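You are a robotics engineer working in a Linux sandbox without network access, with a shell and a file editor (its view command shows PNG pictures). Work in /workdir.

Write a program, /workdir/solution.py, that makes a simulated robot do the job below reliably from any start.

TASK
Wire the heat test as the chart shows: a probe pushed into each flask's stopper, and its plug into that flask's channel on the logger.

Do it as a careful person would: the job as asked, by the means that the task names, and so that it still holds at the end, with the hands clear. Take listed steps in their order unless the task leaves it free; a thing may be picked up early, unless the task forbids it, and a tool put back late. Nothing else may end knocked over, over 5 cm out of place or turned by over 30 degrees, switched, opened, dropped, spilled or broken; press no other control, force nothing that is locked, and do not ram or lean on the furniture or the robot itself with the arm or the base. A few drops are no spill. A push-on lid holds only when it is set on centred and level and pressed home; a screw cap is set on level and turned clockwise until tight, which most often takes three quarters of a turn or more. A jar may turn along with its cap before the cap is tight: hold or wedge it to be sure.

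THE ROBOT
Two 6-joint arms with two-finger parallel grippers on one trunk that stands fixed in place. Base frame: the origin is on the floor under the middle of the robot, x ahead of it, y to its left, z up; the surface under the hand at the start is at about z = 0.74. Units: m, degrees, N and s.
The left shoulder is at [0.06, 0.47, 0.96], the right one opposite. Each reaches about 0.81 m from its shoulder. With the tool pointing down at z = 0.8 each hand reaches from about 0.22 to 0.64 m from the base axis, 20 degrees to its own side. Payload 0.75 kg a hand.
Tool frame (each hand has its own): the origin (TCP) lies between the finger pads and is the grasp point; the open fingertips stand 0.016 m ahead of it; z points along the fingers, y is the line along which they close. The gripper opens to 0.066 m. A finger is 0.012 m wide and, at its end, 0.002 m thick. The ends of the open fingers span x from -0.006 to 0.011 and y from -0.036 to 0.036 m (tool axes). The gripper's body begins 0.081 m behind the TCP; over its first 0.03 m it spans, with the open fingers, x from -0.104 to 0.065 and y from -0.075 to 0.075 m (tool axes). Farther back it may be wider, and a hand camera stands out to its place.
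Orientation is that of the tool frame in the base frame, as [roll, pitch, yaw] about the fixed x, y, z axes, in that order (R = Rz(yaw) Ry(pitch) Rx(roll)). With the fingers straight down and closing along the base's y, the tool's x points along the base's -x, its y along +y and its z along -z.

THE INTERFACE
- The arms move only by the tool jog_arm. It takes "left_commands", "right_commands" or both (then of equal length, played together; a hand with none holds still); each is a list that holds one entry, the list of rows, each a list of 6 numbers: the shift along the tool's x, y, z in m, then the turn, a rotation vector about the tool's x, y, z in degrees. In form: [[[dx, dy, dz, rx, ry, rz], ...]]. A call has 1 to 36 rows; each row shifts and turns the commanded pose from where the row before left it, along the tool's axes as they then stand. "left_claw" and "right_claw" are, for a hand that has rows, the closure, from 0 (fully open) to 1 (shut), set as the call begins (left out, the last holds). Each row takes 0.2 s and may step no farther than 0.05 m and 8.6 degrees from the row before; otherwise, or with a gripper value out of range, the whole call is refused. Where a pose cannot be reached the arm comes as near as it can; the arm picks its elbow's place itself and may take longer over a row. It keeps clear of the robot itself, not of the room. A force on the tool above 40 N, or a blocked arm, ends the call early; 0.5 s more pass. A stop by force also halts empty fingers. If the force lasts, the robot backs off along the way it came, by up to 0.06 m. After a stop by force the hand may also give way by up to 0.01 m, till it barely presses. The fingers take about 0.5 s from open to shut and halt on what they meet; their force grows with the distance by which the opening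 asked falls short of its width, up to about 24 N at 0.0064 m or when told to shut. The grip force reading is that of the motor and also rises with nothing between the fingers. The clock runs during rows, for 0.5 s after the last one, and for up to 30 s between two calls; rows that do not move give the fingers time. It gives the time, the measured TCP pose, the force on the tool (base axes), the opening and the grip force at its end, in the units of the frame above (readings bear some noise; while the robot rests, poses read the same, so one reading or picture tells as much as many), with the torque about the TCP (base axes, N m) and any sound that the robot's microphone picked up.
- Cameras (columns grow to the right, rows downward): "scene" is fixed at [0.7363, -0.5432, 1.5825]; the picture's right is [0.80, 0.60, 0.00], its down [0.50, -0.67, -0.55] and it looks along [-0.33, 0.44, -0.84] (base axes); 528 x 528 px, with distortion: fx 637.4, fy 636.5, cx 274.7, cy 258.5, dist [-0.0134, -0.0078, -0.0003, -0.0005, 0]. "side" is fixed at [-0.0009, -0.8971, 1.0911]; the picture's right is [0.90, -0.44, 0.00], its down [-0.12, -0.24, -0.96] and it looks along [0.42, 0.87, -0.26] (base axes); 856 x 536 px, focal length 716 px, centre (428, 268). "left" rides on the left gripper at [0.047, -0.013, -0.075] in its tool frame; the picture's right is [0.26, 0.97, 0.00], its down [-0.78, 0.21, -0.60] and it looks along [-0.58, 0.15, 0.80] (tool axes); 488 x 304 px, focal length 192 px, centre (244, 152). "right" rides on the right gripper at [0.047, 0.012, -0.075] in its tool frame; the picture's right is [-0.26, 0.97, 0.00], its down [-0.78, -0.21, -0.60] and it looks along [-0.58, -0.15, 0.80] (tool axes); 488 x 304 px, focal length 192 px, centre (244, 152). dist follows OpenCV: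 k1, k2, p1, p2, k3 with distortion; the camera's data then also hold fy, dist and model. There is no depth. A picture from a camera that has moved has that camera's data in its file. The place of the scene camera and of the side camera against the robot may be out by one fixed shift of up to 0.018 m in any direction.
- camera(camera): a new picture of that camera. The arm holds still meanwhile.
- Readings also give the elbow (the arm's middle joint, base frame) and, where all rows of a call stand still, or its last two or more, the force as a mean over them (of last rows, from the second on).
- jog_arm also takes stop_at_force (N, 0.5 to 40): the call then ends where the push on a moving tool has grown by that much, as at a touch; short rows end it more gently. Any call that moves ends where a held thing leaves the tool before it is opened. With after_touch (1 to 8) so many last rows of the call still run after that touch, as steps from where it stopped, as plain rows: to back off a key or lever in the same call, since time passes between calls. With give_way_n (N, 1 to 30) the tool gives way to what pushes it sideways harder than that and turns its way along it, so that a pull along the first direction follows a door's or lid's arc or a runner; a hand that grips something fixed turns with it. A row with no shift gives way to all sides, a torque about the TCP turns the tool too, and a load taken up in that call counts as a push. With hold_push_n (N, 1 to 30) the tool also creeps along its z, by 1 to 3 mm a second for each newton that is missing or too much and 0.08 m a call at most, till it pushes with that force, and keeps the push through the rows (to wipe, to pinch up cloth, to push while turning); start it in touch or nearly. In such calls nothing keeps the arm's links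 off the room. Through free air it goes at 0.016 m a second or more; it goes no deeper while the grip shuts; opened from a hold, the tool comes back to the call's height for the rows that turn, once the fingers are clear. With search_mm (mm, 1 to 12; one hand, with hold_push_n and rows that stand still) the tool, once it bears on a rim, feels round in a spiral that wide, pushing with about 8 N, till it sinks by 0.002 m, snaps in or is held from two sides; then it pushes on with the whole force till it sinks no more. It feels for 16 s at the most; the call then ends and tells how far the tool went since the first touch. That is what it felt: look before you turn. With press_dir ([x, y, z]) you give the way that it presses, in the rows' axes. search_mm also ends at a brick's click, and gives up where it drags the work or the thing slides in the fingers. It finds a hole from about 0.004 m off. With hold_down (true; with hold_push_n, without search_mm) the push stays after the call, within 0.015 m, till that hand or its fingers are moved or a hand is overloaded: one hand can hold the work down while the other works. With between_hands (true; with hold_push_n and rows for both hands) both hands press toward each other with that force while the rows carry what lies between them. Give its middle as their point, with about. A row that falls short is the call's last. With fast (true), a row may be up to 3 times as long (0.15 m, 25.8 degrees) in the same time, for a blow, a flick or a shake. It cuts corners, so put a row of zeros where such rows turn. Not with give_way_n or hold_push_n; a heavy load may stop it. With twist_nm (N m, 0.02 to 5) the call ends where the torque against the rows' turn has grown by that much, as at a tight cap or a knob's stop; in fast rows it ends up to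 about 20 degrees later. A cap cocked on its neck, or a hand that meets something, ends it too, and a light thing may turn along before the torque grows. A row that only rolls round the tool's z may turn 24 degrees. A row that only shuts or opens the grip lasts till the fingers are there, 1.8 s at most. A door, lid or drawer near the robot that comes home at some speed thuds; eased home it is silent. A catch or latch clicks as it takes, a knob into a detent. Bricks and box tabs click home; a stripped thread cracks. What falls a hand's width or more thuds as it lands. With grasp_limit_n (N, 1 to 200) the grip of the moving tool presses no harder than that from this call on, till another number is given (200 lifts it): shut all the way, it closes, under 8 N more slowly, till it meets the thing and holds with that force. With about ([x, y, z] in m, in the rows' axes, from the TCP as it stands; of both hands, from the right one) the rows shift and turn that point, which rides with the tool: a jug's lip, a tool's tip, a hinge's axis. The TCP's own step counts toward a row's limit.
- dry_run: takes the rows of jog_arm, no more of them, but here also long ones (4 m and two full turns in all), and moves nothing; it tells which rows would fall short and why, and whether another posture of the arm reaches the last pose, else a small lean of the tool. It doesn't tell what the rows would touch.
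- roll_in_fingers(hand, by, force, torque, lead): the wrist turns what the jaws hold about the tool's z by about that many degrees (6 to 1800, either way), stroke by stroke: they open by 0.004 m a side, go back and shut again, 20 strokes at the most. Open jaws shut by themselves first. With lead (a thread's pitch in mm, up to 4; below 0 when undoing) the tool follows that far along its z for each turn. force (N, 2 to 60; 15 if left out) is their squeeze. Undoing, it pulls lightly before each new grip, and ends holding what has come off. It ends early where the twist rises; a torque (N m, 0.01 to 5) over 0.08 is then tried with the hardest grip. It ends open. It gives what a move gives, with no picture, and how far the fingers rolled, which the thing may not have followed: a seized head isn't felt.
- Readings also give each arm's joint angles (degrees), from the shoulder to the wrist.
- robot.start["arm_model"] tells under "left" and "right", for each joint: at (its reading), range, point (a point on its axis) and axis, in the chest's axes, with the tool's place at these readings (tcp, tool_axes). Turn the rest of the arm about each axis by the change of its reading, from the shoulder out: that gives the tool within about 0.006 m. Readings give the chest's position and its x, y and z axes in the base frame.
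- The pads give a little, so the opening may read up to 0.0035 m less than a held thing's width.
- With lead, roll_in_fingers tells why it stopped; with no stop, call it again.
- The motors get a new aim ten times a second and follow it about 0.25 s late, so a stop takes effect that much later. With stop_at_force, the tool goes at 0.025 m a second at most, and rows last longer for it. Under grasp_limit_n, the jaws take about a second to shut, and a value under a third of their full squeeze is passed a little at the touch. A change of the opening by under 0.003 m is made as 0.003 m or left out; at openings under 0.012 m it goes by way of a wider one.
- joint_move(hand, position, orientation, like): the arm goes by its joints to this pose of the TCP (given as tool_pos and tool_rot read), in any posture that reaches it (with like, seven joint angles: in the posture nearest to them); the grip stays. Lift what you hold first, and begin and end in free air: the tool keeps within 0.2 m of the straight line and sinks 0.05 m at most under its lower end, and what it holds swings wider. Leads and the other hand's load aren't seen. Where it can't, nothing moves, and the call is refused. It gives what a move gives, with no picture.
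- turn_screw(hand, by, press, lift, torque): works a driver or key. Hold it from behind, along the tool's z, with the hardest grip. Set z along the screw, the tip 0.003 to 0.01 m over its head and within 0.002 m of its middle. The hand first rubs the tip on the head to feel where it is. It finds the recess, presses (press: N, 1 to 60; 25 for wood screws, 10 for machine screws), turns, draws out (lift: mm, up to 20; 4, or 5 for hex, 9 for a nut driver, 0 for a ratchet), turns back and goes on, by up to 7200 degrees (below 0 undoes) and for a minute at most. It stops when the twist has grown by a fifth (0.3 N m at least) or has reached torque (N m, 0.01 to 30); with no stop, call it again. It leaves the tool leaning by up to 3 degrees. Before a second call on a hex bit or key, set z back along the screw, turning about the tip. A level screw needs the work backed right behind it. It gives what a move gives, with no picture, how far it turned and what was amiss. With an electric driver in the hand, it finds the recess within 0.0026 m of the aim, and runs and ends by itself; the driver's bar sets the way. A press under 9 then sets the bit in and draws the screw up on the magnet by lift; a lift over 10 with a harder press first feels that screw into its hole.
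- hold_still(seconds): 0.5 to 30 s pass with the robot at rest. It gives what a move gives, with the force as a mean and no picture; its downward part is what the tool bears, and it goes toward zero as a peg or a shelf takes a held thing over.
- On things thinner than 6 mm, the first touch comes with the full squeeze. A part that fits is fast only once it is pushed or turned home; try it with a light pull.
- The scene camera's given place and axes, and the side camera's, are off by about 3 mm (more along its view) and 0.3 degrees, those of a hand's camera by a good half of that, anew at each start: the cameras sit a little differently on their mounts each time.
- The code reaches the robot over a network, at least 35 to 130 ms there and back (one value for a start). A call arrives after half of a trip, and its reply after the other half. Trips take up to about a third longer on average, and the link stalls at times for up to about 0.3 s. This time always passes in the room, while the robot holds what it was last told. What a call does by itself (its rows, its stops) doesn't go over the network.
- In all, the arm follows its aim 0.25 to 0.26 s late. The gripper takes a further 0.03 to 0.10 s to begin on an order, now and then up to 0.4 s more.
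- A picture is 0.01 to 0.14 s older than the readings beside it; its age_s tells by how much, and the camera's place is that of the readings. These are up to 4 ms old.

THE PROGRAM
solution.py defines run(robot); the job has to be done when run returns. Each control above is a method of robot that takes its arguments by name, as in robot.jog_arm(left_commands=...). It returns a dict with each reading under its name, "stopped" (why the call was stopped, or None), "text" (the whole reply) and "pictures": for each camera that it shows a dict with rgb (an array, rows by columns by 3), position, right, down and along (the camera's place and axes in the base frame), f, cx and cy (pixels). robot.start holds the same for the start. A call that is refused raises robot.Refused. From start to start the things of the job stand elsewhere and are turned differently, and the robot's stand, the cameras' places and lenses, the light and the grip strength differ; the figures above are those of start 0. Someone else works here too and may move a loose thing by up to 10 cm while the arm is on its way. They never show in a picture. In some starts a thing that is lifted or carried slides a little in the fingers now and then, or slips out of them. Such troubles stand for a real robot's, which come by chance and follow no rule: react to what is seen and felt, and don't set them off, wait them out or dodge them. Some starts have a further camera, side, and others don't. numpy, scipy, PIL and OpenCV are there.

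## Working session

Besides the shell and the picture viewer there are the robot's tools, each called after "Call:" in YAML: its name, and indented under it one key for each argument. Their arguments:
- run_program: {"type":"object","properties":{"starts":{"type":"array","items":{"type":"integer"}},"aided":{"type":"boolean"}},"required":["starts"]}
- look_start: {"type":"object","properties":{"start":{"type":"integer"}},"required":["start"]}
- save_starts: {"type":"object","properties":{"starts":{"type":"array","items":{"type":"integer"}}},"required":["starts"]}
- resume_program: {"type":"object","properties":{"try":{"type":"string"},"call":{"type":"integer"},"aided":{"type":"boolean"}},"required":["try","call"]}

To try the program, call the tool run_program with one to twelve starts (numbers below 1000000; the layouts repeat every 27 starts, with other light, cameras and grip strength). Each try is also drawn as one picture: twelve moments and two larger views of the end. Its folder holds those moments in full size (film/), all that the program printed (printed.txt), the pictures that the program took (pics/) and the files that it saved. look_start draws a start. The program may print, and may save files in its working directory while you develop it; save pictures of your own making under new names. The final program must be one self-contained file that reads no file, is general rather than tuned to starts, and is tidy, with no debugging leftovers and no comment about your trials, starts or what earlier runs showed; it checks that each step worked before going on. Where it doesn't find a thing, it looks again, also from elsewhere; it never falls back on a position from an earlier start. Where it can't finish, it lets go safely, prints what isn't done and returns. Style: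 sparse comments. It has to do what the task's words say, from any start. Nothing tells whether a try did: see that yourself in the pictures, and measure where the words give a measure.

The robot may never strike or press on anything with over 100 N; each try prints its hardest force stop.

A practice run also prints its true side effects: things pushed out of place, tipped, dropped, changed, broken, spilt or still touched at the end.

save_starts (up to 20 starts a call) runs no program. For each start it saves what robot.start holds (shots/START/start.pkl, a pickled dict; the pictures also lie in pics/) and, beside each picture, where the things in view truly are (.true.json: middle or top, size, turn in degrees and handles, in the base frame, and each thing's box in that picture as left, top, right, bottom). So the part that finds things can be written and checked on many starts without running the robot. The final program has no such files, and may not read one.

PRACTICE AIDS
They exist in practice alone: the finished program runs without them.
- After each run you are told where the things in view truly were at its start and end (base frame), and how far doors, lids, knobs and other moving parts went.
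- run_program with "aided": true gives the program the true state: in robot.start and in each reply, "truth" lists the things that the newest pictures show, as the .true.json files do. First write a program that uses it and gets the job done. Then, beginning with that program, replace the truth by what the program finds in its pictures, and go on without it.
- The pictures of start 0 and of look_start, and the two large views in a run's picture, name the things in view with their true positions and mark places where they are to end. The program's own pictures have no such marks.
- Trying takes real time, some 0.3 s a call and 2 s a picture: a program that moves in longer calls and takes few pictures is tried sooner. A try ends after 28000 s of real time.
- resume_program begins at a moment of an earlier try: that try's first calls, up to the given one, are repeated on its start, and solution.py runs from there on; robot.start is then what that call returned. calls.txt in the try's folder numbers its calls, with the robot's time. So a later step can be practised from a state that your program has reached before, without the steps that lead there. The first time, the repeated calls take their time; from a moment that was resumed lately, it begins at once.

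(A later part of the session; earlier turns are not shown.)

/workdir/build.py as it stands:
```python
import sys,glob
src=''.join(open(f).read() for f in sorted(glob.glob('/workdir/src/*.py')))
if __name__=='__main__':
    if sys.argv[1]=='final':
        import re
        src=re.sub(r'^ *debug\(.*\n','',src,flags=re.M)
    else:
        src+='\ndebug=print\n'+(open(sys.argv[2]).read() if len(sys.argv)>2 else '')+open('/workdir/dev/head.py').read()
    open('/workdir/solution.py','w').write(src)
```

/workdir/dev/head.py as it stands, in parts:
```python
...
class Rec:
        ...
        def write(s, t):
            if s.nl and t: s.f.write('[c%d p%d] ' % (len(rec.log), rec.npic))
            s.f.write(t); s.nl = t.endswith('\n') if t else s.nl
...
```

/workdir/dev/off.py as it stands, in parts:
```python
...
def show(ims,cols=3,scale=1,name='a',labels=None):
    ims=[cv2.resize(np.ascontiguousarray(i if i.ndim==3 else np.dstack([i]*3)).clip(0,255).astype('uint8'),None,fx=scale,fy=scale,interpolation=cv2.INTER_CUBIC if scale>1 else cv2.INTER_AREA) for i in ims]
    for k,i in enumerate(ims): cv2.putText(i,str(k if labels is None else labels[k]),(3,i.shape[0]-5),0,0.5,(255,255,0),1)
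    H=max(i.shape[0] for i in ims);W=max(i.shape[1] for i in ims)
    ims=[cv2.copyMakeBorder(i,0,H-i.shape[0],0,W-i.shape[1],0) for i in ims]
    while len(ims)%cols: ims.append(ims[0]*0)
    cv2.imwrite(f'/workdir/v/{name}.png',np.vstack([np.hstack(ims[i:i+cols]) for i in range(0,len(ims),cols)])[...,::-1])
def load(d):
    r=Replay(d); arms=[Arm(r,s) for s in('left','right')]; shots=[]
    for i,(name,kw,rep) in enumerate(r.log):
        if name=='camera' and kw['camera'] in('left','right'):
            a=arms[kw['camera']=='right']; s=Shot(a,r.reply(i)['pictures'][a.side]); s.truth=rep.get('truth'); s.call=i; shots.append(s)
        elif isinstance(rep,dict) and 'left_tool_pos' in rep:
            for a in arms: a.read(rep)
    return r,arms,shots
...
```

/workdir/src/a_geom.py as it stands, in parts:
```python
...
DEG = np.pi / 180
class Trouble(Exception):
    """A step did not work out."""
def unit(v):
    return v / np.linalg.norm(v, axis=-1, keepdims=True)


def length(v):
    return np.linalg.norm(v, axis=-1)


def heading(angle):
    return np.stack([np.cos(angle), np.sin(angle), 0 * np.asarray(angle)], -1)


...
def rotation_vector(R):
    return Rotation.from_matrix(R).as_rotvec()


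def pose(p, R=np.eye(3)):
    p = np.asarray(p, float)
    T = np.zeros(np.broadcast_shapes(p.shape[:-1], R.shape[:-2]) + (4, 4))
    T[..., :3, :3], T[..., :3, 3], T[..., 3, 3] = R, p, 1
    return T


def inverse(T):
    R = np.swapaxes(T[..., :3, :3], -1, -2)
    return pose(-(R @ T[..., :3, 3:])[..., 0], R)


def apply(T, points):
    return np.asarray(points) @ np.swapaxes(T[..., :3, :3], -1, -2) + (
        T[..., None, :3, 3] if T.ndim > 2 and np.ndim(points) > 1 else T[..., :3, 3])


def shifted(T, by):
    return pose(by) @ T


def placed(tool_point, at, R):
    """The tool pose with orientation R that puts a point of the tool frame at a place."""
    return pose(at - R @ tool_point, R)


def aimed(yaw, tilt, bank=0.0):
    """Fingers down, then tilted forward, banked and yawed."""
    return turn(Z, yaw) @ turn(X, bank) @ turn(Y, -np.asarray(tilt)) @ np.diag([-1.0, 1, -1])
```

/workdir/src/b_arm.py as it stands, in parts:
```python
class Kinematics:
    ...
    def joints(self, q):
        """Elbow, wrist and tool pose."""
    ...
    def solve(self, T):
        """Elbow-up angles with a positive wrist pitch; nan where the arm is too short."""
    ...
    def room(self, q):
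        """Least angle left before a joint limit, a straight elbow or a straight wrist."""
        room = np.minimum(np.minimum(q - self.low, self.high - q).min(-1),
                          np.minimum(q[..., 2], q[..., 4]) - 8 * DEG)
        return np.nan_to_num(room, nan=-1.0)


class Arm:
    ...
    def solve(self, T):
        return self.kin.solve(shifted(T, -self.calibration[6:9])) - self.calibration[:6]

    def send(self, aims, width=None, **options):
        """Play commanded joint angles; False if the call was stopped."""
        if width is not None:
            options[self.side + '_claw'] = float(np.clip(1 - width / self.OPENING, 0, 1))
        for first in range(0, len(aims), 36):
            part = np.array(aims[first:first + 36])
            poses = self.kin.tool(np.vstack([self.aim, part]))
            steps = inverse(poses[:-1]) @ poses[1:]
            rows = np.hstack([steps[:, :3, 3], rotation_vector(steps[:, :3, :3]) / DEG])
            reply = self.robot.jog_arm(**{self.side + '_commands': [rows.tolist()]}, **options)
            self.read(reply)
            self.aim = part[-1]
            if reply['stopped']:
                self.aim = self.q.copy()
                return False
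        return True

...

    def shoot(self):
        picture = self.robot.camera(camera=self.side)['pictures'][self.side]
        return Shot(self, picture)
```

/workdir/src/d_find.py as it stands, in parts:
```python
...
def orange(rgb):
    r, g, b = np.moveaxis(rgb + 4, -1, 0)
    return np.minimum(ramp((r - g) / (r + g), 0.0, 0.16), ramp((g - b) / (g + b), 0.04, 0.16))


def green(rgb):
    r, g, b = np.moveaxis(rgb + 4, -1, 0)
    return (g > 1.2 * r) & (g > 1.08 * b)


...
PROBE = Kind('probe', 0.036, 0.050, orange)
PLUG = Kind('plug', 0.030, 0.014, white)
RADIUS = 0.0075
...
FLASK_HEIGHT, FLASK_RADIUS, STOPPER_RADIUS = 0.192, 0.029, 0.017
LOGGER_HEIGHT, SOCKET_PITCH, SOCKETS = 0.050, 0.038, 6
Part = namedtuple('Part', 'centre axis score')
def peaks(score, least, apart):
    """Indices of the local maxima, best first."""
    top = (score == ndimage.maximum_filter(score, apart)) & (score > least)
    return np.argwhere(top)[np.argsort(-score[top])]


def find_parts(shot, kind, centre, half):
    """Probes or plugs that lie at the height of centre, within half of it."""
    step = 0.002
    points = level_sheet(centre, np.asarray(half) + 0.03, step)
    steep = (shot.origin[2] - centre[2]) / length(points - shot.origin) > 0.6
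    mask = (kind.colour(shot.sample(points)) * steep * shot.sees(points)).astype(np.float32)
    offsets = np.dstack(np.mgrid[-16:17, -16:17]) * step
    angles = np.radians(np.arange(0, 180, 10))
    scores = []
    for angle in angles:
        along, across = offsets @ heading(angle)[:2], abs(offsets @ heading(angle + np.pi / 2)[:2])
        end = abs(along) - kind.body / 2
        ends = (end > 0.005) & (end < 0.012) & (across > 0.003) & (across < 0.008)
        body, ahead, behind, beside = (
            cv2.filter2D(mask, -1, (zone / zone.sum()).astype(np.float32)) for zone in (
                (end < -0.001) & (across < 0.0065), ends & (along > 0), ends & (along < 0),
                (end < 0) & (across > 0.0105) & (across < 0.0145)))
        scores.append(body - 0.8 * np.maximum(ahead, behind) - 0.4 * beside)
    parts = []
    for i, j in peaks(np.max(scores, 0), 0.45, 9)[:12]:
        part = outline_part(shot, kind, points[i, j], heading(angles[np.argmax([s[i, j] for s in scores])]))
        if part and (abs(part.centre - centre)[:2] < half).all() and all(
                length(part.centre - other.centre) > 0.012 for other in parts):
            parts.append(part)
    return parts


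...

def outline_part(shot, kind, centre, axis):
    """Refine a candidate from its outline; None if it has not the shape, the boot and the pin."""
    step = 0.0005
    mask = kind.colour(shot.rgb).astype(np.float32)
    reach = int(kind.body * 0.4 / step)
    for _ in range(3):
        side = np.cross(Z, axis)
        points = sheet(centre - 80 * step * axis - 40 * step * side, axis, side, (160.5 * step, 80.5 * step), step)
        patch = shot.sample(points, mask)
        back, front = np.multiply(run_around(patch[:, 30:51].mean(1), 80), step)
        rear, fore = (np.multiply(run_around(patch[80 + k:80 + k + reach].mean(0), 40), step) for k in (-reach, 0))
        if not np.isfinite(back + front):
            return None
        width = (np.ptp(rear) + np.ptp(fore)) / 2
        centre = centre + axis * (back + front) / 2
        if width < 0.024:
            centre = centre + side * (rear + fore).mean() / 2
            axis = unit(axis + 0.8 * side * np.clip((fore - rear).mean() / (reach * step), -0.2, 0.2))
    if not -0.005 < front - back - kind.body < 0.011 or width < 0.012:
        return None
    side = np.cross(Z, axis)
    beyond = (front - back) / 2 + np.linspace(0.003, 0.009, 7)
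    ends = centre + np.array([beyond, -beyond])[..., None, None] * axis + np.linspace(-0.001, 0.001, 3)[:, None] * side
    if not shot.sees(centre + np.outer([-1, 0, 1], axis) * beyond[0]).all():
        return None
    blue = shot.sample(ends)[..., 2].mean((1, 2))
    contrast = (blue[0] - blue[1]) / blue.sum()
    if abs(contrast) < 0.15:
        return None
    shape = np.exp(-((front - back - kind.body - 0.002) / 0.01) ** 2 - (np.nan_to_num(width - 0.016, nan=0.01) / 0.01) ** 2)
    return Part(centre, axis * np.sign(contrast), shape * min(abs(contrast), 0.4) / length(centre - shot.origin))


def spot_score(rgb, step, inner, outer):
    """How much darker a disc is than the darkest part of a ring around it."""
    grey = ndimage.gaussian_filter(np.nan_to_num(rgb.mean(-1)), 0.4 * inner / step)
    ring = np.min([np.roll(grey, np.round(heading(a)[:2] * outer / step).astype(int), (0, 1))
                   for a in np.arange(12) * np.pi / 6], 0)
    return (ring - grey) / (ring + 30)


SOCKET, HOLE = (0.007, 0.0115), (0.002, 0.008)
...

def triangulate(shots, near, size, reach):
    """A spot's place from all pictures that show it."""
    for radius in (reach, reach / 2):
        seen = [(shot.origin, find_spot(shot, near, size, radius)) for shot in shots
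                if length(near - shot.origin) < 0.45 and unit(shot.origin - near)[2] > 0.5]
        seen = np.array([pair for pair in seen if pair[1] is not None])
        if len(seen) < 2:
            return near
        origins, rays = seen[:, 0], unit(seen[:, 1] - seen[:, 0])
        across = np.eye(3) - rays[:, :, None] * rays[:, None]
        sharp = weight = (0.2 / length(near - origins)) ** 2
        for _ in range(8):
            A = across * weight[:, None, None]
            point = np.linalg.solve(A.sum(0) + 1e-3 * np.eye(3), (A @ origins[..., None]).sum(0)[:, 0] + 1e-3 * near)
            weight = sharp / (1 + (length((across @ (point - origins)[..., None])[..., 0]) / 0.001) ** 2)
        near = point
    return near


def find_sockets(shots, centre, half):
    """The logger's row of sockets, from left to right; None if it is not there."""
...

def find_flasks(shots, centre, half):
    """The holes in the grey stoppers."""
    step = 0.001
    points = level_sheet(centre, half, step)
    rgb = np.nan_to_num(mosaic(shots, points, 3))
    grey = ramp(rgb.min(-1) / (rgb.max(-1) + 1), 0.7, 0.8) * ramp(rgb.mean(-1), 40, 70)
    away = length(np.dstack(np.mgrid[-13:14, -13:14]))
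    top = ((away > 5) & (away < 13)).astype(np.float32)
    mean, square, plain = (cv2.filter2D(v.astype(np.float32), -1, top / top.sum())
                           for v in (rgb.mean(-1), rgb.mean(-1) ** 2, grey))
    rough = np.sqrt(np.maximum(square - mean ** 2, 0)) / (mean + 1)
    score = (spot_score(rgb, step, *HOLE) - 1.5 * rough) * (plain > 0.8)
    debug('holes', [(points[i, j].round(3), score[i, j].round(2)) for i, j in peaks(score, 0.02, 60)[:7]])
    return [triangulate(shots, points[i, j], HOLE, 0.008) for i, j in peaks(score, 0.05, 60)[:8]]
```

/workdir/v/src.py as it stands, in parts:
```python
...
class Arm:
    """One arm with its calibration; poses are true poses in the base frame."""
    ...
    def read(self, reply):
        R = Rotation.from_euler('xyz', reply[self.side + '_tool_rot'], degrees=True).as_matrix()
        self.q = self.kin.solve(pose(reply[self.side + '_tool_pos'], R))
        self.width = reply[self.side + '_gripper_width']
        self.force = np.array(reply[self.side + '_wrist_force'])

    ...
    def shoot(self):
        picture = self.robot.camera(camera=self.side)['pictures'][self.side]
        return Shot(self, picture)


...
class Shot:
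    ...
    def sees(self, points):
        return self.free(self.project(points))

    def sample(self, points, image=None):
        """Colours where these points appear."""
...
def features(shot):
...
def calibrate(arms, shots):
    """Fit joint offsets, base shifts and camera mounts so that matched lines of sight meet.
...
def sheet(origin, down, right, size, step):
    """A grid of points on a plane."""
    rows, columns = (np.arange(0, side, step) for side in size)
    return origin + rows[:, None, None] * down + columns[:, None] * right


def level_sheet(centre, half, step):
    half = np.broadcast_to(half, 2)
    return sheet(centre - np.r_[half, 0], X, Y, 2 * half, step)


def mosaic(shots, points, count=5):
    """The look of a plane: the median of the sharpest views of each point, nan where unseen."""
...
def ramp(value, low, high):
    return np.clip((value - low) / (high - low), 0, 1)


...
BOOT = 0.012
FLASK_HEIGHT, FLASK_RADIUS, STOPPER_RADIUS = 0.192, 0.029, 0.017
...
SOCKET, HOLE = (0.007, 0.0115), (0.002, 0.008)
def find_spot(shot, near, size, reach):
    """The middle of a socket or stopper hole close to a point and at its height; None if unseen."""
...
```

```bash
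cd /workdir; python3 - <<'E'
s=open('src/d_find.py').read()
s=s.replace("""    mask = (kind.colour(shot.sample(points)) * steep * shot.sees(points)).astype(np.float32)
""","""    colour = kind.colour(shot.rgb).astype(np.float32)
    mask = shot.sample(points, colour)
""")
s=s.replace("""peaks(np.max(scores, 0), 0.45, 9)[:12]:
        part = outline_part(shot, kind, points""","""peaks(np.max(scores, 0) * steep * shot.sees(points), 0.45, 9)[:12]:
        part = outline_part(shot, colour, kind, points""")
s=s.replace("def outline_part(shot, kind, centre, axis):","def outline_part(shot, mask, kind, centre, axis):").replace("""    mask = kind.colour(shot.rgb).astype(np.float32)
    reach""","    reach")
s=s.replace("""        width = (np.ptp(rear) + np.ptp(fore)) / 2
        centre = centre + axis * (back + front) / 2
        if width < 0.024:
            centre = centre + side * (rear + fore).mean() / 2
            axis = unit(axis + 0.8 * side * np.clip((fore - rear).mean() / (reach * step), -0.2, 0.2))
    if not -0.005 < front - back - kind.body < 0.011 or width < 0.012:
        return None
""","""        width = (np.ptp(rear) + np.ptp(fore)) / 2
        centre = centre + axis * (back + front) / 2
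        if width < 0.024:
            centre = centre + side * (rear + fore).mean() / 2
            axis = unit(axis + 0.8 * side * np.clip((fore - rear).mean() / (reach * step), -0.2, 0.2))
    around = points[shot.sees(points)]
    if not -0.005 < front - back - kind.body < 0.013 or width < 0.012 or green(shot.sample(around)).mean() < 0.25:
        return None
""")
s=s.replace("""    blue = shot.sample(ends)[..., 2].mean((1, 2))
    contrast = (blue[0] - blue[1]) / blue.sum()
    if abs(contrast) < 0.15:
        return None
""","""    blue = shot.sample(ends)[..., 2].mean((1, 2))
    contrast = (blue[0] - blue[1]) / blue.sum()
    if abs(contrast) < 0.15 or blue.min() > 0.45 * shot.sample(centre).max():
        return None
""")
s=s.replace("""def triangulate(shots, near, size, reach):""","""def looks_down_on(shot, points):
    return (length(points - shot.origin) < 0.45) & (unit(shot.origin - points)[..., 2] > 0.45) & shot.sees(points)


def triangulate(shots, near, size, reach):""")
s=s.replace("""for shot in shots
                if length(near - shot.origin) < 0.45 and unit(shot.origin - near)[2] > 0.5]""","for shot in shots if looks_down_on(shot, near)]")
s=s[:s.index("def find_flasks")]+'''def find_flasks(shots, centre, half):
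    """The holes in the plain grey stoppers, as several pictures agree on them."""
    step = 0.001
    points = level_sheet(centre, half, step)
    away = length(np.dstack(np.mgrid[-13:14, -13:14]))
    top = ((away > 5) & (away < 13)).astype(np.float32)
    total, views = 0, 0.5
    for shot in shots:
        weight = looks_down_on(shot, points) * np.minimum(0.25 / length(points - shot.origin), 1) ** 2
        if weight.any():
            rgb = shot.sample(points)
            grey = rgb.mean(-1)
            mean, square, colour = (cv2.filter2D(v, -1, top / top.sum()) for v in (grey, grey ** 2, np.ptp(rgb, axis=-1)))
            rough = np.sqrt(np.maximum(square - mean ** 2, 0)) / (mean + 1)
            score = np.clip(spot_score(rgb, step, *HOLE) - 1.5 * rough, 0, 0.2) * (colour < 0.25 * mean)
            total, views = total + weight * ndimage.maximum_filter(score, 5), views + weight
    score = ndimage.gaussian_filter(total / views + np.zeros(points.shape[:2]), 1.5)
    debug('holes', [float(score[i, j].round(3)) for i, j in peaks(score, 0.01, 81)[:8]])
    return [triangulate(shots, points[i, j], HOLE, 0.008) for i, j in peaks(score, 0.055, 81)[:8]]
'''
open('src/d_find.py','w').write(s)
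E
cat > dev/t_find.py <<'E'
exec(open('/workdir/dev/off.py').read())
np.set_printoptions(precision=3); ims=[]
for s in sys.argv[1:]:
    debug=lambda *a:0
    r,arms,shots=load(s); shots=shots[:24]; P=calibrate(arms,shots); debug=print; t=time.time()
    S=find_sockets(shots,np.array([0.52,-0.08,0.79]),(0.17,0.42)); z=np.median(S[:,2])-0.05
    H=find_flasks(shots,np.array([0.54,0.22,z+0.192]),(0.16,0.36)); print(len(H),np.array(sorted(H,key=lambda h:h[1]))[:,2]-z,round(time.time()-t))
    for kind,name,c,d in((PROBE,'temperature probe',0.35,0.019),(PLUG,'logger plug',-0.3,0)):
        T=[t for t in r.start['truth'] if t['name']==name]; TA=np.array([heading(t['yaw']*DEG+np.pi/2) for t in T]); TP=np.array([t['centre'] for t in T])-d*TA; rows=[]; bad=[]
        for i,sh in enumerate(shots):
            for p in find_parts(sh,kind,np.array([0.38,c,z+RADIUS]),(0.22,0.32)):
                k=length(TP-p.centre).argmin(); e=(p.centre-TP[k])[:2]*1e3; a=np.degrees(np.arctan2(np.cross(TA[k],p.axis)[2],TA[k]@p.axis))
                if length(e)>15 or abs(a)>25: bad.append(round(float(p.score),2)); ims.append(sh.sample(level_sheet(p.centre,0.05,0.0007)))
                else: rows.append([k,*e,a,p.score])
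        rows=np.array(rows); m=np.array([rows[rows[:,0]==k,1:4].mean(0) for k in range(5)]); print(name,np.bincount(rows[:,0].astype(int)),'sd',(rows[:,1:4]-m[rows[:,0].astype(int)]).std(0).round(1),'score',np.percentile(rows[:,4],[0,10,50]).round(2),'bad',bad[:8])
if ims: show(ims[:30],10)
E
python3 dev/t_find.py 9:0 9:3 9:10 9:20
```

```text
socket row 0.48349935
holes [0.165, 0.158, 0.156, 0.151, 0.142, 0.066, 0.053, 0.05]
6 [0.194 0.179 0.194 0.194 0.194 0.193] 5
temperature probe [ 5  7  7  8 10] sd [0.5 1.9 0.4] score [0.14 0.63 0.9 ] bad []
logger plug [2 5 7 5 6] sd [0.6 2.9 0.8] score [0.27 0.35 0.64] bad [0.28, 0.08, 0.11, 0.12, 0.3, 0.13, 0.32, 0.29]
socket row 0.49929374
holes [0.171, 0.169, 0.167, 0.166, 0.153, 0.089, 0.088, 0.069]
8 [0.202 0.19  0.182 0.193 0.193 0.193 0.193 0.193] 6
temperature probe [4 8 5 7 7] sd [0.5 0.9 0.4] score [0.42 0.54 0.77] bad []
logger plug [3 8 8 8 9] sd [0.3 1.7 1.1] score [0.41 0.62 0.99] bad [0.11, 0.26, 0.2, 0.16, 0.31, 0.23, 0.13, 0.15]
socket row 0.48420456
holes [0.18, 0.177, 0.175, 0.172, 0.166, 0.093, 0.086, 0.084]
8 [0.201 0.178 0.196 0.192 0.193 0.192 0.192 0.192] 6
temperature probe [3 4 5 7 6] sd [0.2 0.8 0.4] score [0.48 0.62 0.87] bad []
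logger plug [1 3 4 7 9] sd [0.2 1.9 0.5] score [0.54 0.59 1.03] bad [0.13, 0.15, 0.16, 0.1, 0.13, 0.16]
socket row 0.49204013
holes [0.157, 0.156, 0.155, 0.154, 0.153, 0.046, 0.024, 0.016]
5 [0.193 0.191 0.191 0.191 0.191] 4
temperature probe [ 5  7  7 14  8] sd [0.4 0.6 1.7] score [0.31 0.42 0.82] bad []
logger plug [6 7 7 6 8] sd [0.4 1.5 1.3] score [0.25 0.8  0.93] bad [0.26, 0.19, 0.18, 0.23, 0.16, 0.16, 0.18, 0.55]
```

View /workdir/v/a.png

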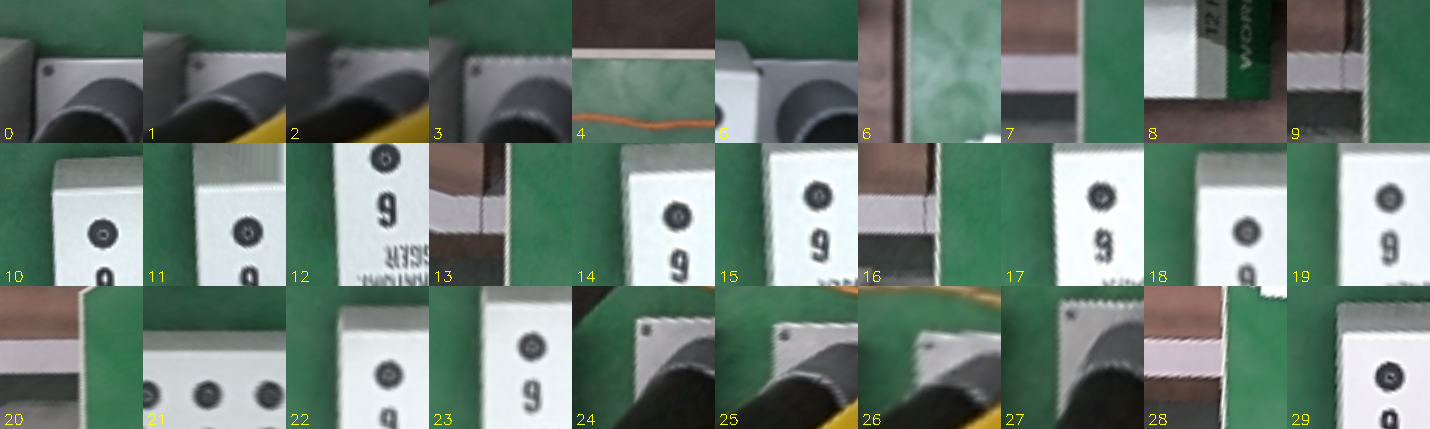

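```bash
cd /workdir; python3 - <<'E'
s=open('src/d_find.py').read()
a=s.index("    around = points[shot.sees(points)]"); b=s.index("def spot_score")
s=s[:a]+'''    extent = front - back
    if not -0.005 < extent - kind.body < 0.013 or not 0.012 < width < 0.034:
        return None
    if not shot.sees(centre + np.outer([-1, 0, 1], axis) * (extent / 2 + 0.003)).all():
        return None
    ends = [shot.sample(sheet(centre + way * (extent / 2 + 0.003) - 0.008 * side, way, side, (0.022, 0.0165), 0.001))
            for way in (axis, -axis)]
    blue = np.array([end[:7, 7:10, 2].mean() for end in ends])
    contrast = (blue[0] - blue[1]) / blue.sum()
    boot = ends[int(contrast > 0)]
    cable = orange(boot[8:]).max(1).mean()
    if abs(contrast) < 0.12 or boot[:5, 7:10].max(-1).min() > 0.55 * shot.sample(centre).max() or cable < 0.15:
        return None
    if green(shot.sample(points[shot.sees(points)])).mean() < 0.2:
        return None
    shape = np.exp(-((extent - kind.body - 0.002) / 0.01) ** 2 - ((width - 0.016) / 0.01) ** 2)
    return Part(centre, axis * np.sign(contrast), shape * min(abs(contrast), 0.4) / length(centre - shot.origin))


'''+s[b:]
s=s.replace("peaks(score, 0.055, 81)[:8]]","peaks(score, 0.1, 81)[:8]]")
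open('src/d_find.py','w').write(s)
s=open('src/b_arm.py').read()
a=s.index("    def send(self"); b=s.index("    def shoot")
s=s[:a]+'''    def send(self, aims, width=None):
        """Play a list of commanded joint angles."""
        options = {} if width is None else {self.side + '_claw': float(np.clip(1 - width / self.OPENING, 0, 1))}
        for first in range(0, len(aims), 36):
            part = np.array(aims[first:first + 36])
            poses = self.kin.tool(np.vstack([self.aim, part]))
            steps = inverse(poses[:-1]) @ poses[1:]
            rows = np.hstack([steps[:, :3, 3], rotation_vector(steps[:, :3, :3]) / DEG])
            lead = self.aim - self.q
            reply = self.robot.jog_arm(**{self.side + '_commands': [rows.tolist()]}, **options)
            self.read(reply)
            self.aim = part[-1]
            self.drag = np.clip(self.drag + self.aim - self.q - lead, -self.FRICTION, self.FRICTION)
            if reply['stopped'] or length(poses[-1, :3, 3] - self.kin.tool(self.q)[:3, 3]) > 0.055:
                self.aim, self.drag = self.q.copy(), np.zeros(6)
                raise Trouble(f"the {self.side} arm was stopped ({reply['stopped'] or 'it fell short'})")

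    def steps_to(self, q, step):
        """Joint-space steps from the present command to q."""
        count = 1
        while True:
            aims = np.linspace(self.aim, q, count + 1)
            T = self.kin.tool(aims)
            steps = inverse(T[:-1]) @ T[1:]
            need = max(length(steps[:, :3, 3]).max() / step, np.abs(aims[1] - aims[0]).max() / (8 * DEG),
                       length(rotation_vector(steps[:, :3, :3])).max() / min(7.5 * DEG, 5 * step))
            if need <= 1:
                return aims[1:]
            count = max(count + 1, int(count * need))

    def move(self, q, step=0.03):
        """Go to joint angles, leading each joint by its friction."""
        if not self.kin.room(q) > -6 * DEG:
            raise Trouble(f'a pose is out of reach of the {self.side} arm')
        error = q - self.q
        drag = self.drag + (np.sign(error) * self.FRICTION - self.drag) * np.minimum(abs(error) / (0.1 * DEG), 1)
        sag = self.aim - self.q - self.drag
        keep = 1 if abs(error).max() < 6 * DEG else 0.3
        self.send(self.steps_to(q + drag + keep * sag, step))

    def glide(self, T, step=0.01):
        self.move(self.solve(T), step)

    def settle(self, T, point, within=0.0005, tries=5):
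        """Correct until a point of the tool frame is where this pose puts it."""
        for _ in range(tries):
            if length(apply(self.tool(), point) - apply(T, point)) < within:
                break
            self.glide(T, 0.004)

    def relax(self):
        """Take back any push that the command still holds."""
        self.send(self.steps_to(self.q, 0.01))
        self.drag = np.zeros(6)

    def jaws(self, width):
        self.send([self.aim] * 4, width)

'''+s[b:]
open('src/b_arm.py','w').write(s)
E
cat > src/e_room.py <<'E'


def box_points(low, high, step=0.014):
    """Points on the faces of a box."""
    axes = [np.linspace(a, b, max(2, int((b - a) / step) + 2)) for a, b in zip(low, high)]
    points = np.stack(np.meshgrid(*axes), -1).reshape(-1, 3)
    return points[((points == low) | (points == high)).any(1)]


BODY = np.vstack([box_points((-0.032, -0.076, -0.111), (0.037, 0.076, -0.080), 0.02),
                  box_points((-0.106, -0.022, -0.138), (-0.050, 0.022, -0.094), 0.025),
                  box_points((0.036, -0.026, -0.090), (0.064, 0.026, -0.062), 0.03),
                  box_points((-0.040, -0.040, -0.235), (0.040, 0.040, -0.120), 0.05)])


def finger_points(width):
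    return np.array([(0.002 + x * (0.006 + min(0.36 * d, 0.022)), y * (width / 2 + thick), 0.016 - d)
                     for d in (0, 0.005, 0.012, 0.022, 0.035, 0.05, 0.065, 0.08) for x in (-1, 0, 1) for y in (-1, 1)
                     for thick in (0, 0.002 + min(0.5 * d, 0.036))])


def post_distance(points, top, radius):
    return np.maximum(length(points[..., :2] - top[:2]) - radius, points[..., 2] - top[2])


def rod_distance(points, a, b, radius):
    t = np.clip((points - a) @ (b - a) / ((b - a) @ (b - a)), 0, 1)
    return length(points - a - t[..., None] * (b - a)) - radius


class Room:
    """What the hands have to keep clear of."""
    DECK_FRONT, DECK_TOP = 0.18, 0.835

    def __init__(self, arms):
        self.arms = arms
        self.table = 0.74
        self.holes = []
        self.sockets = None
        self.chart = None
        self.standing = []

    def logger_frame(self):
        """At the middle of the sockets; x leads away from the robot."""
        left = unit((self.sockets[0] - self.sockets[-1]) * [1, 1, 0])
        return pose(self.sockets.mean(0), np.c_[np.cross(left, Z), left, Z])

    def distance(self, points):
        """From points to the nearest thing that stands on the table or belongs to the robot's stand."""
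        gaps = [np.maximum(points[..., 0] - self.DECK_FRONT, points[..., 2] - self.DECK_TOP)]
        gaps += [post_distance(points, arm.kin.shoulder + 0.04 * Z, 0.085) for arm in self.arms]
        for hole in self.holes:
            gaps += [post_distance(points, hole, STOPPER_RADIUS),
                     post_distance(points, hole - 0.016 * Z, FLASK_RADIUS + 0.003)]
        gaps += [post_distance(points, top, RADIUS) for top in self.standing]
        if self.sockets is not None:
            local = apply(inverse(self.logger_frame()), points)
            gaps.append((abs(local - [0.035, 0, -LOGGER_HEIGHT]) - [0.061, 0.126, LOGGER_HEIGHT]).max(-1))
        if self.chart is not None:
            foot, normal = self.chart
            gaps.append(np.maximum((points - foot) @ normal, points[..., 2] - foot[2] - 0.28))
        return np.min(gaps, 0)

    def clearance(self, arm, q, width, load=None):
        """The least gap around the arm, its hand and its load for each row of joint angles."""
        elbow, wrist, tool = arm.kin.joints(q + arm.calibration[:6])
        fingers = finger_points(width) if load is None else np.vstack([finger_points(width), load])
        body = apply(tool, BODY)
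        points = np.concatenate([body, apply(tool, fingers)], 1)
        forearm = np.linspace(elbow, wrist, 6, axis=1)
        other = self.arms[arm is self.arms[0]]
        elbow, wrist, tool = other.kin.joints(other.q)
        both = np.concatenate([body[:, ::3], forearm], 1)
        return np.min([self.distance(points).min(1), self.distance(forearm).min(1) - 0.04,
                       body[..., 2].min(1) - self.table, points[..., 2].min(1) - self.table + 0.008,
                       rod_distance(both, elbow, wrist, 0.08).min(1),
                       rod_distance(both, wrist, tool[:3, 3], 0.11).min(1)], 0)

    def passable(self, arm, stops, load):
        """Whether a path through these joint angles stays clear, with more margin away from its ends."""
        q = np.vstack([np.linspace(a, b, 2 + int(abs(b - a).max() / (2.5 * DEG))) for a, b in zip(stops, stops[1:])])
        gap = self.clearance(arm, q, arm.width, load)
        gone = np.r_[0, np.cumsum(length(np.diff(arm.kin.tool(q)[:, :3, 3], axis=0)))]
        ends = np.minimum(gap[0] + 0.25 * np.maximum(gone - 0.1, 0), gap[-1] + 0.25 * np.maximum(gone[-1] - gone - 0.1, 0))
        return (gap > np.minimum(0.022, 0.75 * ends - 0.002)).all()

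    def travel(self, arm, T, load=None, tether=None):
        """Carry the hand to a pose, over or around what is in the way; tether is a place to stay near."""
        goal = arm.solve(T)

        def detours(T):
            found = [(0, [])]
            for up in (0.04, 0.09, 0.15, 0.22, 0.3):
                for inward in (0, 0.4, 0.8):
                    p = T[:3, 3] + up * Z + inward * ([0.33, 0.3 * arm.sign, 0] - T[:3, 3] * [1, 1, 0])
                    if tether is not None:
                        slack = max(0.47, length(T[:3, 3] - tether) - 0.3 * up)
                        p = tether + unit(p - tether) * min(length(p - tether), slack)
                    q = arm.solve(pose(p, T[:3, :3]))
                    if arm.kin.room(q) > 2 * DEG and p[2] < 1.16:
                        found.append((length(p - T[:3, 3]), [q]))
            return found

        if arm.kin.room(goal) > 0:
            routes = [(a + b, out + back + [goal]) for a, out in detours(arm.tool()) for b, back in detours(T)]
            for _, stops in sorted(routes, key=lambda route: route[0]):
                if self.passable(arm, [arm.q] + stops, load):
                    for q in stops:
                        arm.move(q, 0.035 if load is None else 0.022)
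                    return
        raise Trouble(f'no free way for the {arm.side} hand')
E
python3 dev/t_find.py 9:0 9:3 9:10 9:20 | grep -v "socket row"
```

```text
holes [0.165, 0.158, 0.156, 0.151, 0.142, 0.066, 0.053, 0.05]
5 [0.194 0.194 0.194 0.194 0.193] 6
temperature probe [ 5  7  7  8 10] sd [0.5 1.9 0.4] score [0.14 0.63 0.9 ] bad []
logger plug [2 5 7 5 6] sd [0.6 2.9 0.8] score [0.27 0.35 0.64] bad []
holes [0.171, 0.169, 0.167, 0.166, 0.153, 0.089, 0.088, 0.069]
5 [0.193 0.193 0.193 0.193 0.193] 6
temperature probe [4 8 5 7 7] sd [0.5 0.9 0.4] score [0.42 0.54 0.77] bad []
logger plug [3 8 8 8 9] sd [0.3 1.7 1.1] score [0.41 0.62 0.99] bad []
holes [0.18, 0.177, 0.175, 0.172, 0.166, 0.093, 0.086, 0.084]
5 [0.192 0.193 0.192 0.192 0.192] 4
temperature probe [3 4 5 7 6] sd [0.2 0.8 0.4] score [0.48 0.62 0.87] bad []
logger plug [1 3 4 7 9] sd [0.2 1.9 0.5] score [0.54 0.59 1.03] bad []
holes [0.157, 0.156, 0.155, 0.154, 0.153, 0.046, 0.024, 0.016]
5 [0.193 0.191 0.191 0.191 0.191] 5
temperature probe [ 5  7  7 14  8] sd [0.4 0.6 1.7] score [0.31 0.42 0.82] bad []
logger plug [6 7 6 6 8] sd [0.4 1.6 0.7] score [0.72 0.82 0.93] bad [0.55]
```

```bash
cd /workdir; cat > src/d_read.py <<'E'


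def find_chart(points, logger):
    """Foot and normal of the leaning card behind the logger, from triangulated features."""
    local = apply(inverse(logger), points)
    points = points[(abs(local - [0.22, 0, 0.11]) < [0.18, 0.35, 0.14]).all(1)]
    if len(points) < 40:
        raise Trouble('the chart was not found')
    picks = points[np.random.default_rng(0).integers(len(points), size=(2000, 3))]
    normals = unit(np.cross(picks[:, 1] - picks[:, 0], picks[:, 2] - picks[:, 0]) + 1e-12)
    normals *= -np.sign(normals[:, :1])
    on = abs(points @ normals.T - (picks[:, 0] * normals).sum(1)) < 0.003
    card = points[on[:, (on.sum(0) * (normals[:, 0] < -0.6) * (normals[:, 2] > 0.2)).argmax()]]
    middle = card.mean(0)
    normal = np.linalg.svd(card - middle, full_matrices=False)[2][2]
    normal *= -np.sign(normal[0])
    down = np.cross(unit(np.cross(Z, normal)), normal)
    return middle + down * (logger[2, 3] - LOGGER_HEIGHT - middle[2]) / down[2], normal


def ink_of(rgb, size):
    """0 on the paper, near 1 on print narrower than size."""
    grey = np.nan_to_num(rgb.max(-1))
    paper = ndimage.uniform_filter(ndimage.grey_closing(grey, size), size // 2)
    return np.clip(1 - grey / (paper + 1), 0, 1)


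def glyph(ink, blob):
    """A digit's picture, brought to a standard place and size."""
    ink = ndimage.binary_dilation(blob, iterations=2) * ramp(ink / np.percentile(ink[blob], 85), 0.25, 0.9)
    places = np.dstack(np.mgrid[:ink.shape[0], :ink.shape[1]])
    middle = np.tensordot(ink, places, 2) / ink.sum()
    spread = np.sqrt(np.tensordot(ink, (places - middle) ** 2, 2) / ink.sum())
    grid = np.dstack(np.mgrid[-2.1:2.1:42j, -2.4:2.4:28j]) * spread + middle
    picture = ndimage.map_coordinates(ink, np.moveaxis(grid, -1, 0), order=1)
    return unit((ndimage.gaussian_filter(picture, 1.3) - ndimage.gaussian_filter(picture, 5)).ravel())


def socket_labels(shots, logger, sockets):
    labels = []
    back, right = logger[:3, 0], -logger[:3, 1]
    for socket in sockets:
        ink = ink_of(mosaic(shots, sheet(socket + 0.048 * back - 0.015 * right, -back, right, (0.037, 0.03), 0.0005), 3), 30)
        blobs, count = ndimage.label(ink > 0.5 * ink[12:-12].max())
        if not count:
            raise Trouble("the logger's labels were not legible")
        labels.append(glyph(ink, blobs == 1 + np.bincount(blobs[12:-12].ravel(), minlength=count + 1)[1:].argmax()))
    return np.array(labels)


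def chart_columns(shots, foot, normal):
    """For each column of the chart, its large digit and the colour of the flask drawn above it."""
    right = unit(np.cross(Z, normal))
    down = np.cross(right, normal)
    rgb = mosaic(shots, sheet(foot - 0.3 * down - 0.4 * right, down, right, (0.3, 0.8), 0.001), 3)
    ink = ink_of(rgb, 24)
    blobs, _ = ndimage.label(ndimage.binary_opening(ink > 0.42, np.ones((2, 2))))
    columns = []
    for k, (rows, cols) in enumerate(ndimage.find_objects(blobs), 1):
        height, width = rows.stop - rows.start, cols.stop - cols.start
        row, col = (rows.start + rows.stop) // 2, (cols.start + cols.stop) // 2
        if not (34 < height < 54 and 10 < width < 36 and 200 < row < 275 and 40 < col < 760):
            continue
        paper = np.median(rgb[row - 70:row - 38, col - 30:col + 30], (0, 1))
        icon = np.median(rgb[row - 145:row - 105, col - 7:col + 8], (0, 1))
        if (blobs[rows, cols] == k).mean() > 0.35 and paper.min() > 0.75 * paper.max() and np.isfinite(icon).all():
            columns.append((row, glyph(ink, blobs == k), icon / paper))
    line = np.median([row for row, _, _ in columns] or 0)
    return [column[1:] for column in columns if abs(column[0] - line) < 10]


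def flask_colour(shots, hole):
    colours = []
    for shot in shots:
        facing = unit((shot.origin - hole) * [1, 1, 0])
        points = hole + FLASK_RADIUS * facing - np.linspace(0.04, 0.09, 6)[:, None] * Z
        if facing[0] < -0.55 and 0.07 < length((shot.origin - hole)[:2]) < 0.4 and shot.sees(points).all():
            colours.append(shot.sample(points))
    if not colours:
        raise Trouble("a flask's colour was not seen")
    return np.median(np.vstack(colours), 0)


def colour_marks(colours):
    colours = np.array(colours) / np.max(colours) + 0.06
    light = np.log(colours.max(1, keepdims=True))
    return np.hstack([colours / colours.sum(1, keepdims=True), 0.15 * (light - light.mean())])


def pair_up(cost):
    """The cheapest column for each row, and how much dearer any other choice would be."""
    rows, columns = linear_sum_assignment(cost)
    others = []
    for i, j in zip(rows, columns):
        barred = cost.copy()
        barred[i, j] = 1e3
        others.append(barred[linear_sum_assignment(barred)].sum())
    return columns, min(others) - cost[rows, columns].sum()


def read_chart(shots, room):
    """Pairs of a socket's index and the index of the flask that belongs to it."""
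    columns = chart_columns(shots, *room.chart)
    if len(columns) != len(room.holes) or not columns:
        raise Trouble(f'{len(columns)} entries were seen on the chart, and {len(room.holes)} flasks')
    digits, icons = zip(*columns)
    likeness = np.array(digits) @ socket_labels(shots, room.logger_frame(), room.sockets).T
    sockets, digit_margin = pair_up(1 - likeness)
    flasks, colour_margin = pair_up(length(
        colour_marks(icons)[:, None] - colour_marks([flask_colour(shots, hole) for hole in room.holes])))
    debug('chart', likeness[np.arange(len(sockets)), sockets].round(2), round(digit_margin, 2), round(colour_margin, 2))
    if digit_margin < 0.05 or colour_margin < 0.1:
        raise Trouble('the chart was not clearly legible')
    return sorted(zip(sockets, flasks))
E
cat > dev/t_read.py <<'E'
exec(open('/workdir/dev/off.py').read())
np.set_printoptions(precision=3); ims=[]
for s in sys.argv[1:]:
    debug=lambda *a:0
    r,arms,shots=load(s); shots=shots[:24]; P=calibrate(arms,shots); room=Room(arms)
    room.sockets=S=find_sockets(shots,np.array([0.52,-0.08,0.79]),(0.17,0.42)); z=np.median(S[:,2])-0.05
    room.holes=sorted(find_flasks(shots,np.array([0.54,0.22,z+0.192]),(0.16,0.36)),key=lambda h:h[1]); room.chart=find_chart(P,room.logger_frame()); debug=print
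    try: print(np.array(read_chart(shots,room)).T.tolist())
    except Trouble as e: print(e)
    G=[c[0] for c in chart_columns(shots,*room.chart)]+list(socket_labels(shots,room.logger_frame(),S)); ims.append(np.hstack([128-1500*g.reshape(42,28) for g in G]))
show(ims,2,2)
E
python3 dev/t_read.py 9:0 9:3 9:10 9:20
```

```text
chart [0.92 0.92 0.96 0.89 0.93] 0.2 0.36
[[0, 1, 2, 3, 5], [3, 1, 4, 0, 2]]
chart [0.98 0.97 0.96 0.96 0.99] 0.17 0.33
[[0, 1, 2, 3, 5], [3, 1, 4, 0, 2]]
chart [0.96 0.99 0.96 0.95 0.99] 0.23 0.33
[[0, 1, 2, 3, 5], [3, 1, 4, 0, 2]]
chart [0.97 0.98 0.96 0.97 0.95] 0.18 0.3
[[0, 1, 2, 3, 5], [3, 1, 4, 0, 2]]
```

View /workdir/v/a.png

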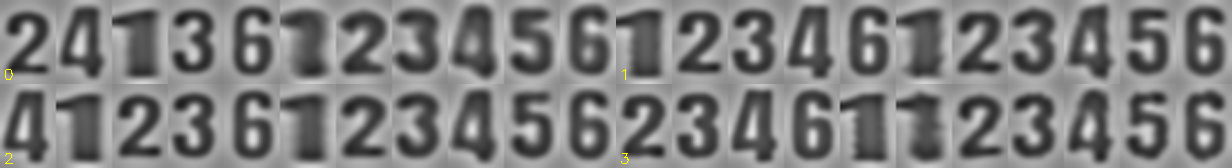

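```bash
cd /workdir; cat > src/f_grasp.py <<'E'


Grasp = namedtuple('Grasp', 'tilt bank skew depth')
Hold = namedtuple('Hold', 'front axis')
WORK_TILT = 41 * DEG
GAPE = 0.027
SETBACK = 0.011


def grasp_pose(kind, centre, axis, grasp):
    """The tool pose for a grasp, with the camera on the side of the tip; also where the part then lies in the hand."""
    tilt, bank, skew, depth = (np.asarray(v, float) for v in grasp)
    R = aimed(np.arctan2(axis[..., 1], axis[..., 0]) + np.pi + skew, -tilt, bank)
    along = np.stack([np.cos(tilt), 0 * tilt, np.sin(tilt)], -1)
    share = ramp(tilt, 0, 25 * DEG)[..., None]
    pinch = 0.016 * Z + (0.002 - 0.006 * share) * X - depth[..., None] * np.cross(along, Y)
    setback = kind.body / 2 + share * (SETBACK - kind.body / 2)
    T = pose(centre + axis * (kind.body / 2 - setback) - (R @ pinch[..., None])[..., 0], R)
    return T, Hold(pinch + setback * along, along)


def part_points(kind, front, axis):
    return front + np.linspace(-kind.body - BOOT, kind.pin, 9)[:, None] * axis


def grasp_choices(working):
    """Grasps that suit the insertion, or any that will do to shift a part; best first."""
    tilts, banks, skews = ((41, 45, 38), (0, 8, 15, 21), (0, 8, 15)) if working else (
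        (-20, 0, 20, 35), (0, 10, 20, 28, 35), (0, 12, 24))
    rows = np.array([(t, b * i, s * j) for t in tilts for b in banks for s in skews
                     for i in (1, -1)[:1 + (b > 0)] for j in (1, -1)[:1 + (s > 0)]], float)
    cost = abs(rows - [tilts[0] if working else 15, 0, 0]) @ [1.5 if working else 0.3, 1.2, 1]
    tilt, bank, skew = np.radians(rows[np.argsort(cost)]).T
    depth = np.minimum((RADIUS - 0.0095 * np.sin(abs(bank))) / np.cos(bank), 0.0055)
    return Grasp(tilt, bank, skew, depth), np.sort(cost)


def plan_grasp(room, arm, kind, part, others, working):
    """The cheapest grasp that is in reach and free of collision, with its cost; None if there is none."""
    grasps, cost = grasp_choices(working)
    T, _ = grasp_pose(kind, part.centre, part.axis, grasps)
    q, above = arm.solve(T), arm.solve(shifted(T, 0.05 * Z))
    slack = np.minimum(arm.kin.room(q), arm.kin.room(above))
    ok = np.flatnonzero(slack > 4 * DEG)
    if not len(ok):
        return None
    gap = np.minimum(room.clearance(arm, q[ok], GAPE), room.clearance(arm, above[ok], GAPE))
    cost = cost[ok] + 2000 * np.maximum(0.012 - gap, 0) + np.maximum(12 - slack[ok] / DEG, 0)
    hand = apply(T[ok], np.vstack([finger_points(GAPE), BODY]))
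    for other in others:
        near = rod_distance(hand, other.centre - 0.018 * other.axis, other.centre + 0.018 * other.axis, RADIUS).min(1)
        cost += 4000 * np.maximum(0.002 - near, 0)
    cost[gap < 0.0045] = np.inf
    best = cost.argmin()
    return (Grasp(*(v[ok[best]] for v in grasps)), cost[best]) if np.isfinite(cost[best]) else None
E
cat > src/g_job.py <<'E'


# x, y, z, yaw, tilt and bank of the left hand; the right one mirrors them.
SURVEY = [(0.30, 0.20, 1.05, 0, -10, 0), (0.40, 0.16, 1.04, -30, -15, 0), (0.42, 0.14, 1.00, -15, 20, 0),
          (0.34, 0.20, 1.00, 10, 35, 0), (0.42, 0.30, 1.08, -35, 30, 0), (0.36, 0.36, 1.12, -40, 0, -20),
          (0.42, 0.40, 1.02, 0, -15, 0), (0.28, 0.40, 1.00, 20, -20, 0), (0.30, 0.30, 0.98, -70, -35, 0),
          (0.38, 0.26, 1.00, -90, -45, 0), (0.36, 0.18, 1.06, -90, -20, 20), (0.30, 0.14, 1.10, -45, 5, 15)]


class Job:
    def __init__(self, robot):
        self.arms = self.left, self.right = [Arm(robot, side) for side in ('left', 'right')]
        self.room = Room(self.arms)
        self.parts = {PROBE: [], PLUG: []}

    def park(self, arm):
        self.room.travel(arm, pose([0.30, 0.42 * arm.sign, 1.08], aimed(0, 0)))

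    def survey(self):
        """Calibrate both arms, find the logger and the flasks, and read the chart."""
        room, shots = self.room, []
        for arm in self.arms:
            arm.move(arm.solve(pose([0.30, 0.42 * arm.sign, 1.08], aimed(0, 0))), 0.035)
        for arm in self.arms:
            arm.jaws(arm.OPENING)
            for x, y, z, yaw, tilt, bank in SURVEY:
                R = aimed(arm.sign * yaw * DEG, tilt * DEG, arm.sign * bank * DEG)
                arm.move(arm.solve(pose([x, arm.sign * y, z], R)), 0.035)
                shots.append(arm.shoot())
            self.park(arm)
        points = calibrate(self.arms, shots)
        room.sockets = find_sockets(shots, np.array([0.52, -0.08, room.table + LOGGER_HEIGHT]), (0.17, 0.42))
        room.table = np.median(room.sockets[:, 2]) - LOGGER_HEIGHT
        holes = find_flasks(shots, np.array([0.54, 0.22, room.table + FLASK_HEIGHT]), (0.16, 0.36))
        room.holes = sorted(holes, key=lambda hole: length(hole - room.sockets[0]))
        room.chart = find_chart(points, room.logger_frame())
        self.wiring = read_chart(shots, room)
        for kind, y in ((PROBE, 0.33), (PLUG, -0.3)):
            self.parts[kind] = self.gather(shots, kind, np.array([0.38, y, 0]), (0.22, 0.32))
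        debug('table', room.table, 'wiring', np.array(self.wiring).T.tolist(), [len(p) for p in self.parts.values()])

    def gather(self, shots, kind, centre, half):
        """The parts that lie on the table in these pictures, each from its best view."""
        centre = np.r_[centre[:2], self.room.table + RADIUS]
        parts = []
        for part in sorted((p for shot in shots for p in find_parts(shot, kind, centre, half)), key=lambda p: -p.score):
            if part.score > 0.25 and self.room.distance(part.centre + 0.02 * Z) > 0 and all(
                    rod_distance(part.centre, p.centre - 0.02 * p.axis, p.centre + 0.02 * p.axis, 0.012) > 0 for p in parts):
                parts.append(part)
        return parts

    def refind(self, arm, kind, part, within):
        near = [p for p in self.gather([arm.shoot()], kind, part.centre, 0.03) if length(p.centre - part.centre) < within]
        if not near:
            raise Trouble(f'the {kind.name} is not where it was')
        return min(near, key=lambda p: length(p.centre - part.centre))

    def pinch(self, arm, kind, part, grasp):
        """Come down on a part, looking again on the way, and shut the fingers on it."""
        def above(height):
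            return shifted(grasp_pose(kind, part.centre, part.axis, grasp)[0], height * Z)

        arm.jaws(GAPE)
        self.room.travel(arm, above(0.05))
        for height in (0.022, 0):
            new = self.refind(arm, kind, part, 0.012)
            debug('refind', (new.centre - part.centre) * 1e3, np.cross(part.axis, new.axis)[2] / DEG, new.score)
            part = new
            arm.glide(above(height + 0.004))
        hold = grasp_pose(kind, part.centre, part.axis, grasp)[1]
        arm.settle(above(0), hold.front, 0.0008, 3)
        debug('down', (apply(arm.tool(), hold.front) - apply(above(0), hold.front)) * 1e3)
        arm.shoot()
        arm.jaws(0)
        debug('width', arm.width)
        if not 0.0112 < arm.width < 0.0155:
            raise Trouble(f'the fingers did not close on the {kind.name} alone')
        return hold


def run(robot):
    pass
E
cat > dev/e3.py <<'E'
def best_yaw(room,arm,hold,kind,P):
    beta=np.arctan2(hold.axis[0],hold.axis[2]); tip=hold.front+kind.pin*hold.axis
    yaws=np.radians(np.arange(-70,71,5)); q=arm.solve(placed(tip,P,aimed(yaws,beta))); q2=arm.solve(placed(tip,P-kind.pin*Z,aimed(yaws,beta)))
    ok=np.minimum(arm.kin.room(q),arm.kin.room(q2)); c=np.where(ok>0,np.minimum(ok/DEG,25)-0.15*abs(yaws/DEG),-99); k=c.argmax(); print('yaw',yaws[k]/DEG,(q[k]/DEG).round(),room.clearance(arm,q2[k:k+1],0.013))
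    return aimed(yaws[k],beta),tip
def tap(arm,tip,P,R,off,depth,fmax,step=0.002,show=False):
    fw=unit(R[:,2]*[1,1,0]); sd=np.cross(Z,fw); H=P+off[0]*fw+off[1]*sd
    arm.glide(placed(tip,H+0.005*Z,R)); arm.settle(placed(tip,H+0.002*Z,R),tip,0.0004); F0=arm.force.copy(); e0=(apply(arm.tool(),tip)-H)*1e3
    for k in range(40):
        t=apply(arm.tool(),tip); arm.glide(placed(tip,np.r_[H[:2],t[2]-step],R),0.004); t=apply(arm.tool(),tip)-H
        if show: print('   ',(np.array([t@fw,t@sd,t[2]])*1e3).round(1),(arm.force-F0).round(1),arm.width,[l for l in arm.robot.last['text'].split('\n') if 'sound' in l or 'click' in l])
        if -t[2]>depth or arm.force[2]-F0[2]>fmax: break
    print('tap',np.array(off)*1e3,'e0',e0.round(1),'end',(np.array([t@fw,t@sd,t[2]])*1e3).round(1),(arm.force-F0).round(1),k); arm.shoot()
    return H
def run(robot):
    job=Job(robot); job.survey(); room=job.room
    for arm,kind,P,size in((job.right,PLUG,room.sockets[0],SOCKET),(job.left,PROBE,room.holes[1],HOLE)):
        parts=sorted(job.parts[kind],key=lambda p:-p.centre[0]); plans=[plan_grasp(room,arm,kind,p,[o for o in parts if o is not p],True) for p in parts]
        print([(p.centre[:2].round(3).tolist(),g and ((np.array(g[0][:3])/DEG).round().tolist(),round(g[1]))) for p,g in zip(parts,plans)])
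        k=next(i for i,g in enumerate(plans) if g and g[1]<5)
        hold=job.pinch(arm,kind,parts[k],plans[k][0]); arm.shoot(); arm.glide(shifted(arm.tool(),0.06*Z)); arm.shoot()
        R,tip=best_yaw(room,arm,hold,kind,P); fw=unit(R[:,2]*[1,1,0]); load=part_points(kind,*hold)
        room.travel(arm,placed(tip,P-0.05*fw+0.03*Z,R),load); shots=[]
        for d in((-0.05,0.03),(-0.03,0.012),(-0.015,0.012),(0,0.008)):
            arm.glide(placed(tip,P+d[0]*fw+d[1]*Z,R)); shots.append(arm.shoot()); s=find_spot(shots[-1],P,size,0.006); print('spot',None if s is None else (s-P)*1e3)
            if s is not None and d[0]==-0.03: H=s
        for off in [(0,0),(1.5,0),(3,0),(-1.5,0),(-3,0),(0,1.5),(0,3),(0,-1.5),(0,-3)]:
            Hk=tap(arm,tip,H,R,np.array(off)/1e3,0.005,5); arm.glide(placed(tip,Hk+0.006*Z,R),0.004)
        tap(arm,tip,H,R,(0,0),kind.pin+0.004,22,0.003,True)
        arm.glide(arm.tool()); arm.relax(); arm.shoot(); arm.jaws(0.03); arm.shoot(); T=arm.tool()
        for d in(0.02,0.05,0.09): arm.glide(shifted(T,-d*fw+0.3*d*Z)); arm.shoot()
        robot.camera(camera='scene'); job.park(arm); robot.camera(camera='scene')
E
python3 build.py dev dev/e3.py
```

```text
(no output)
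```

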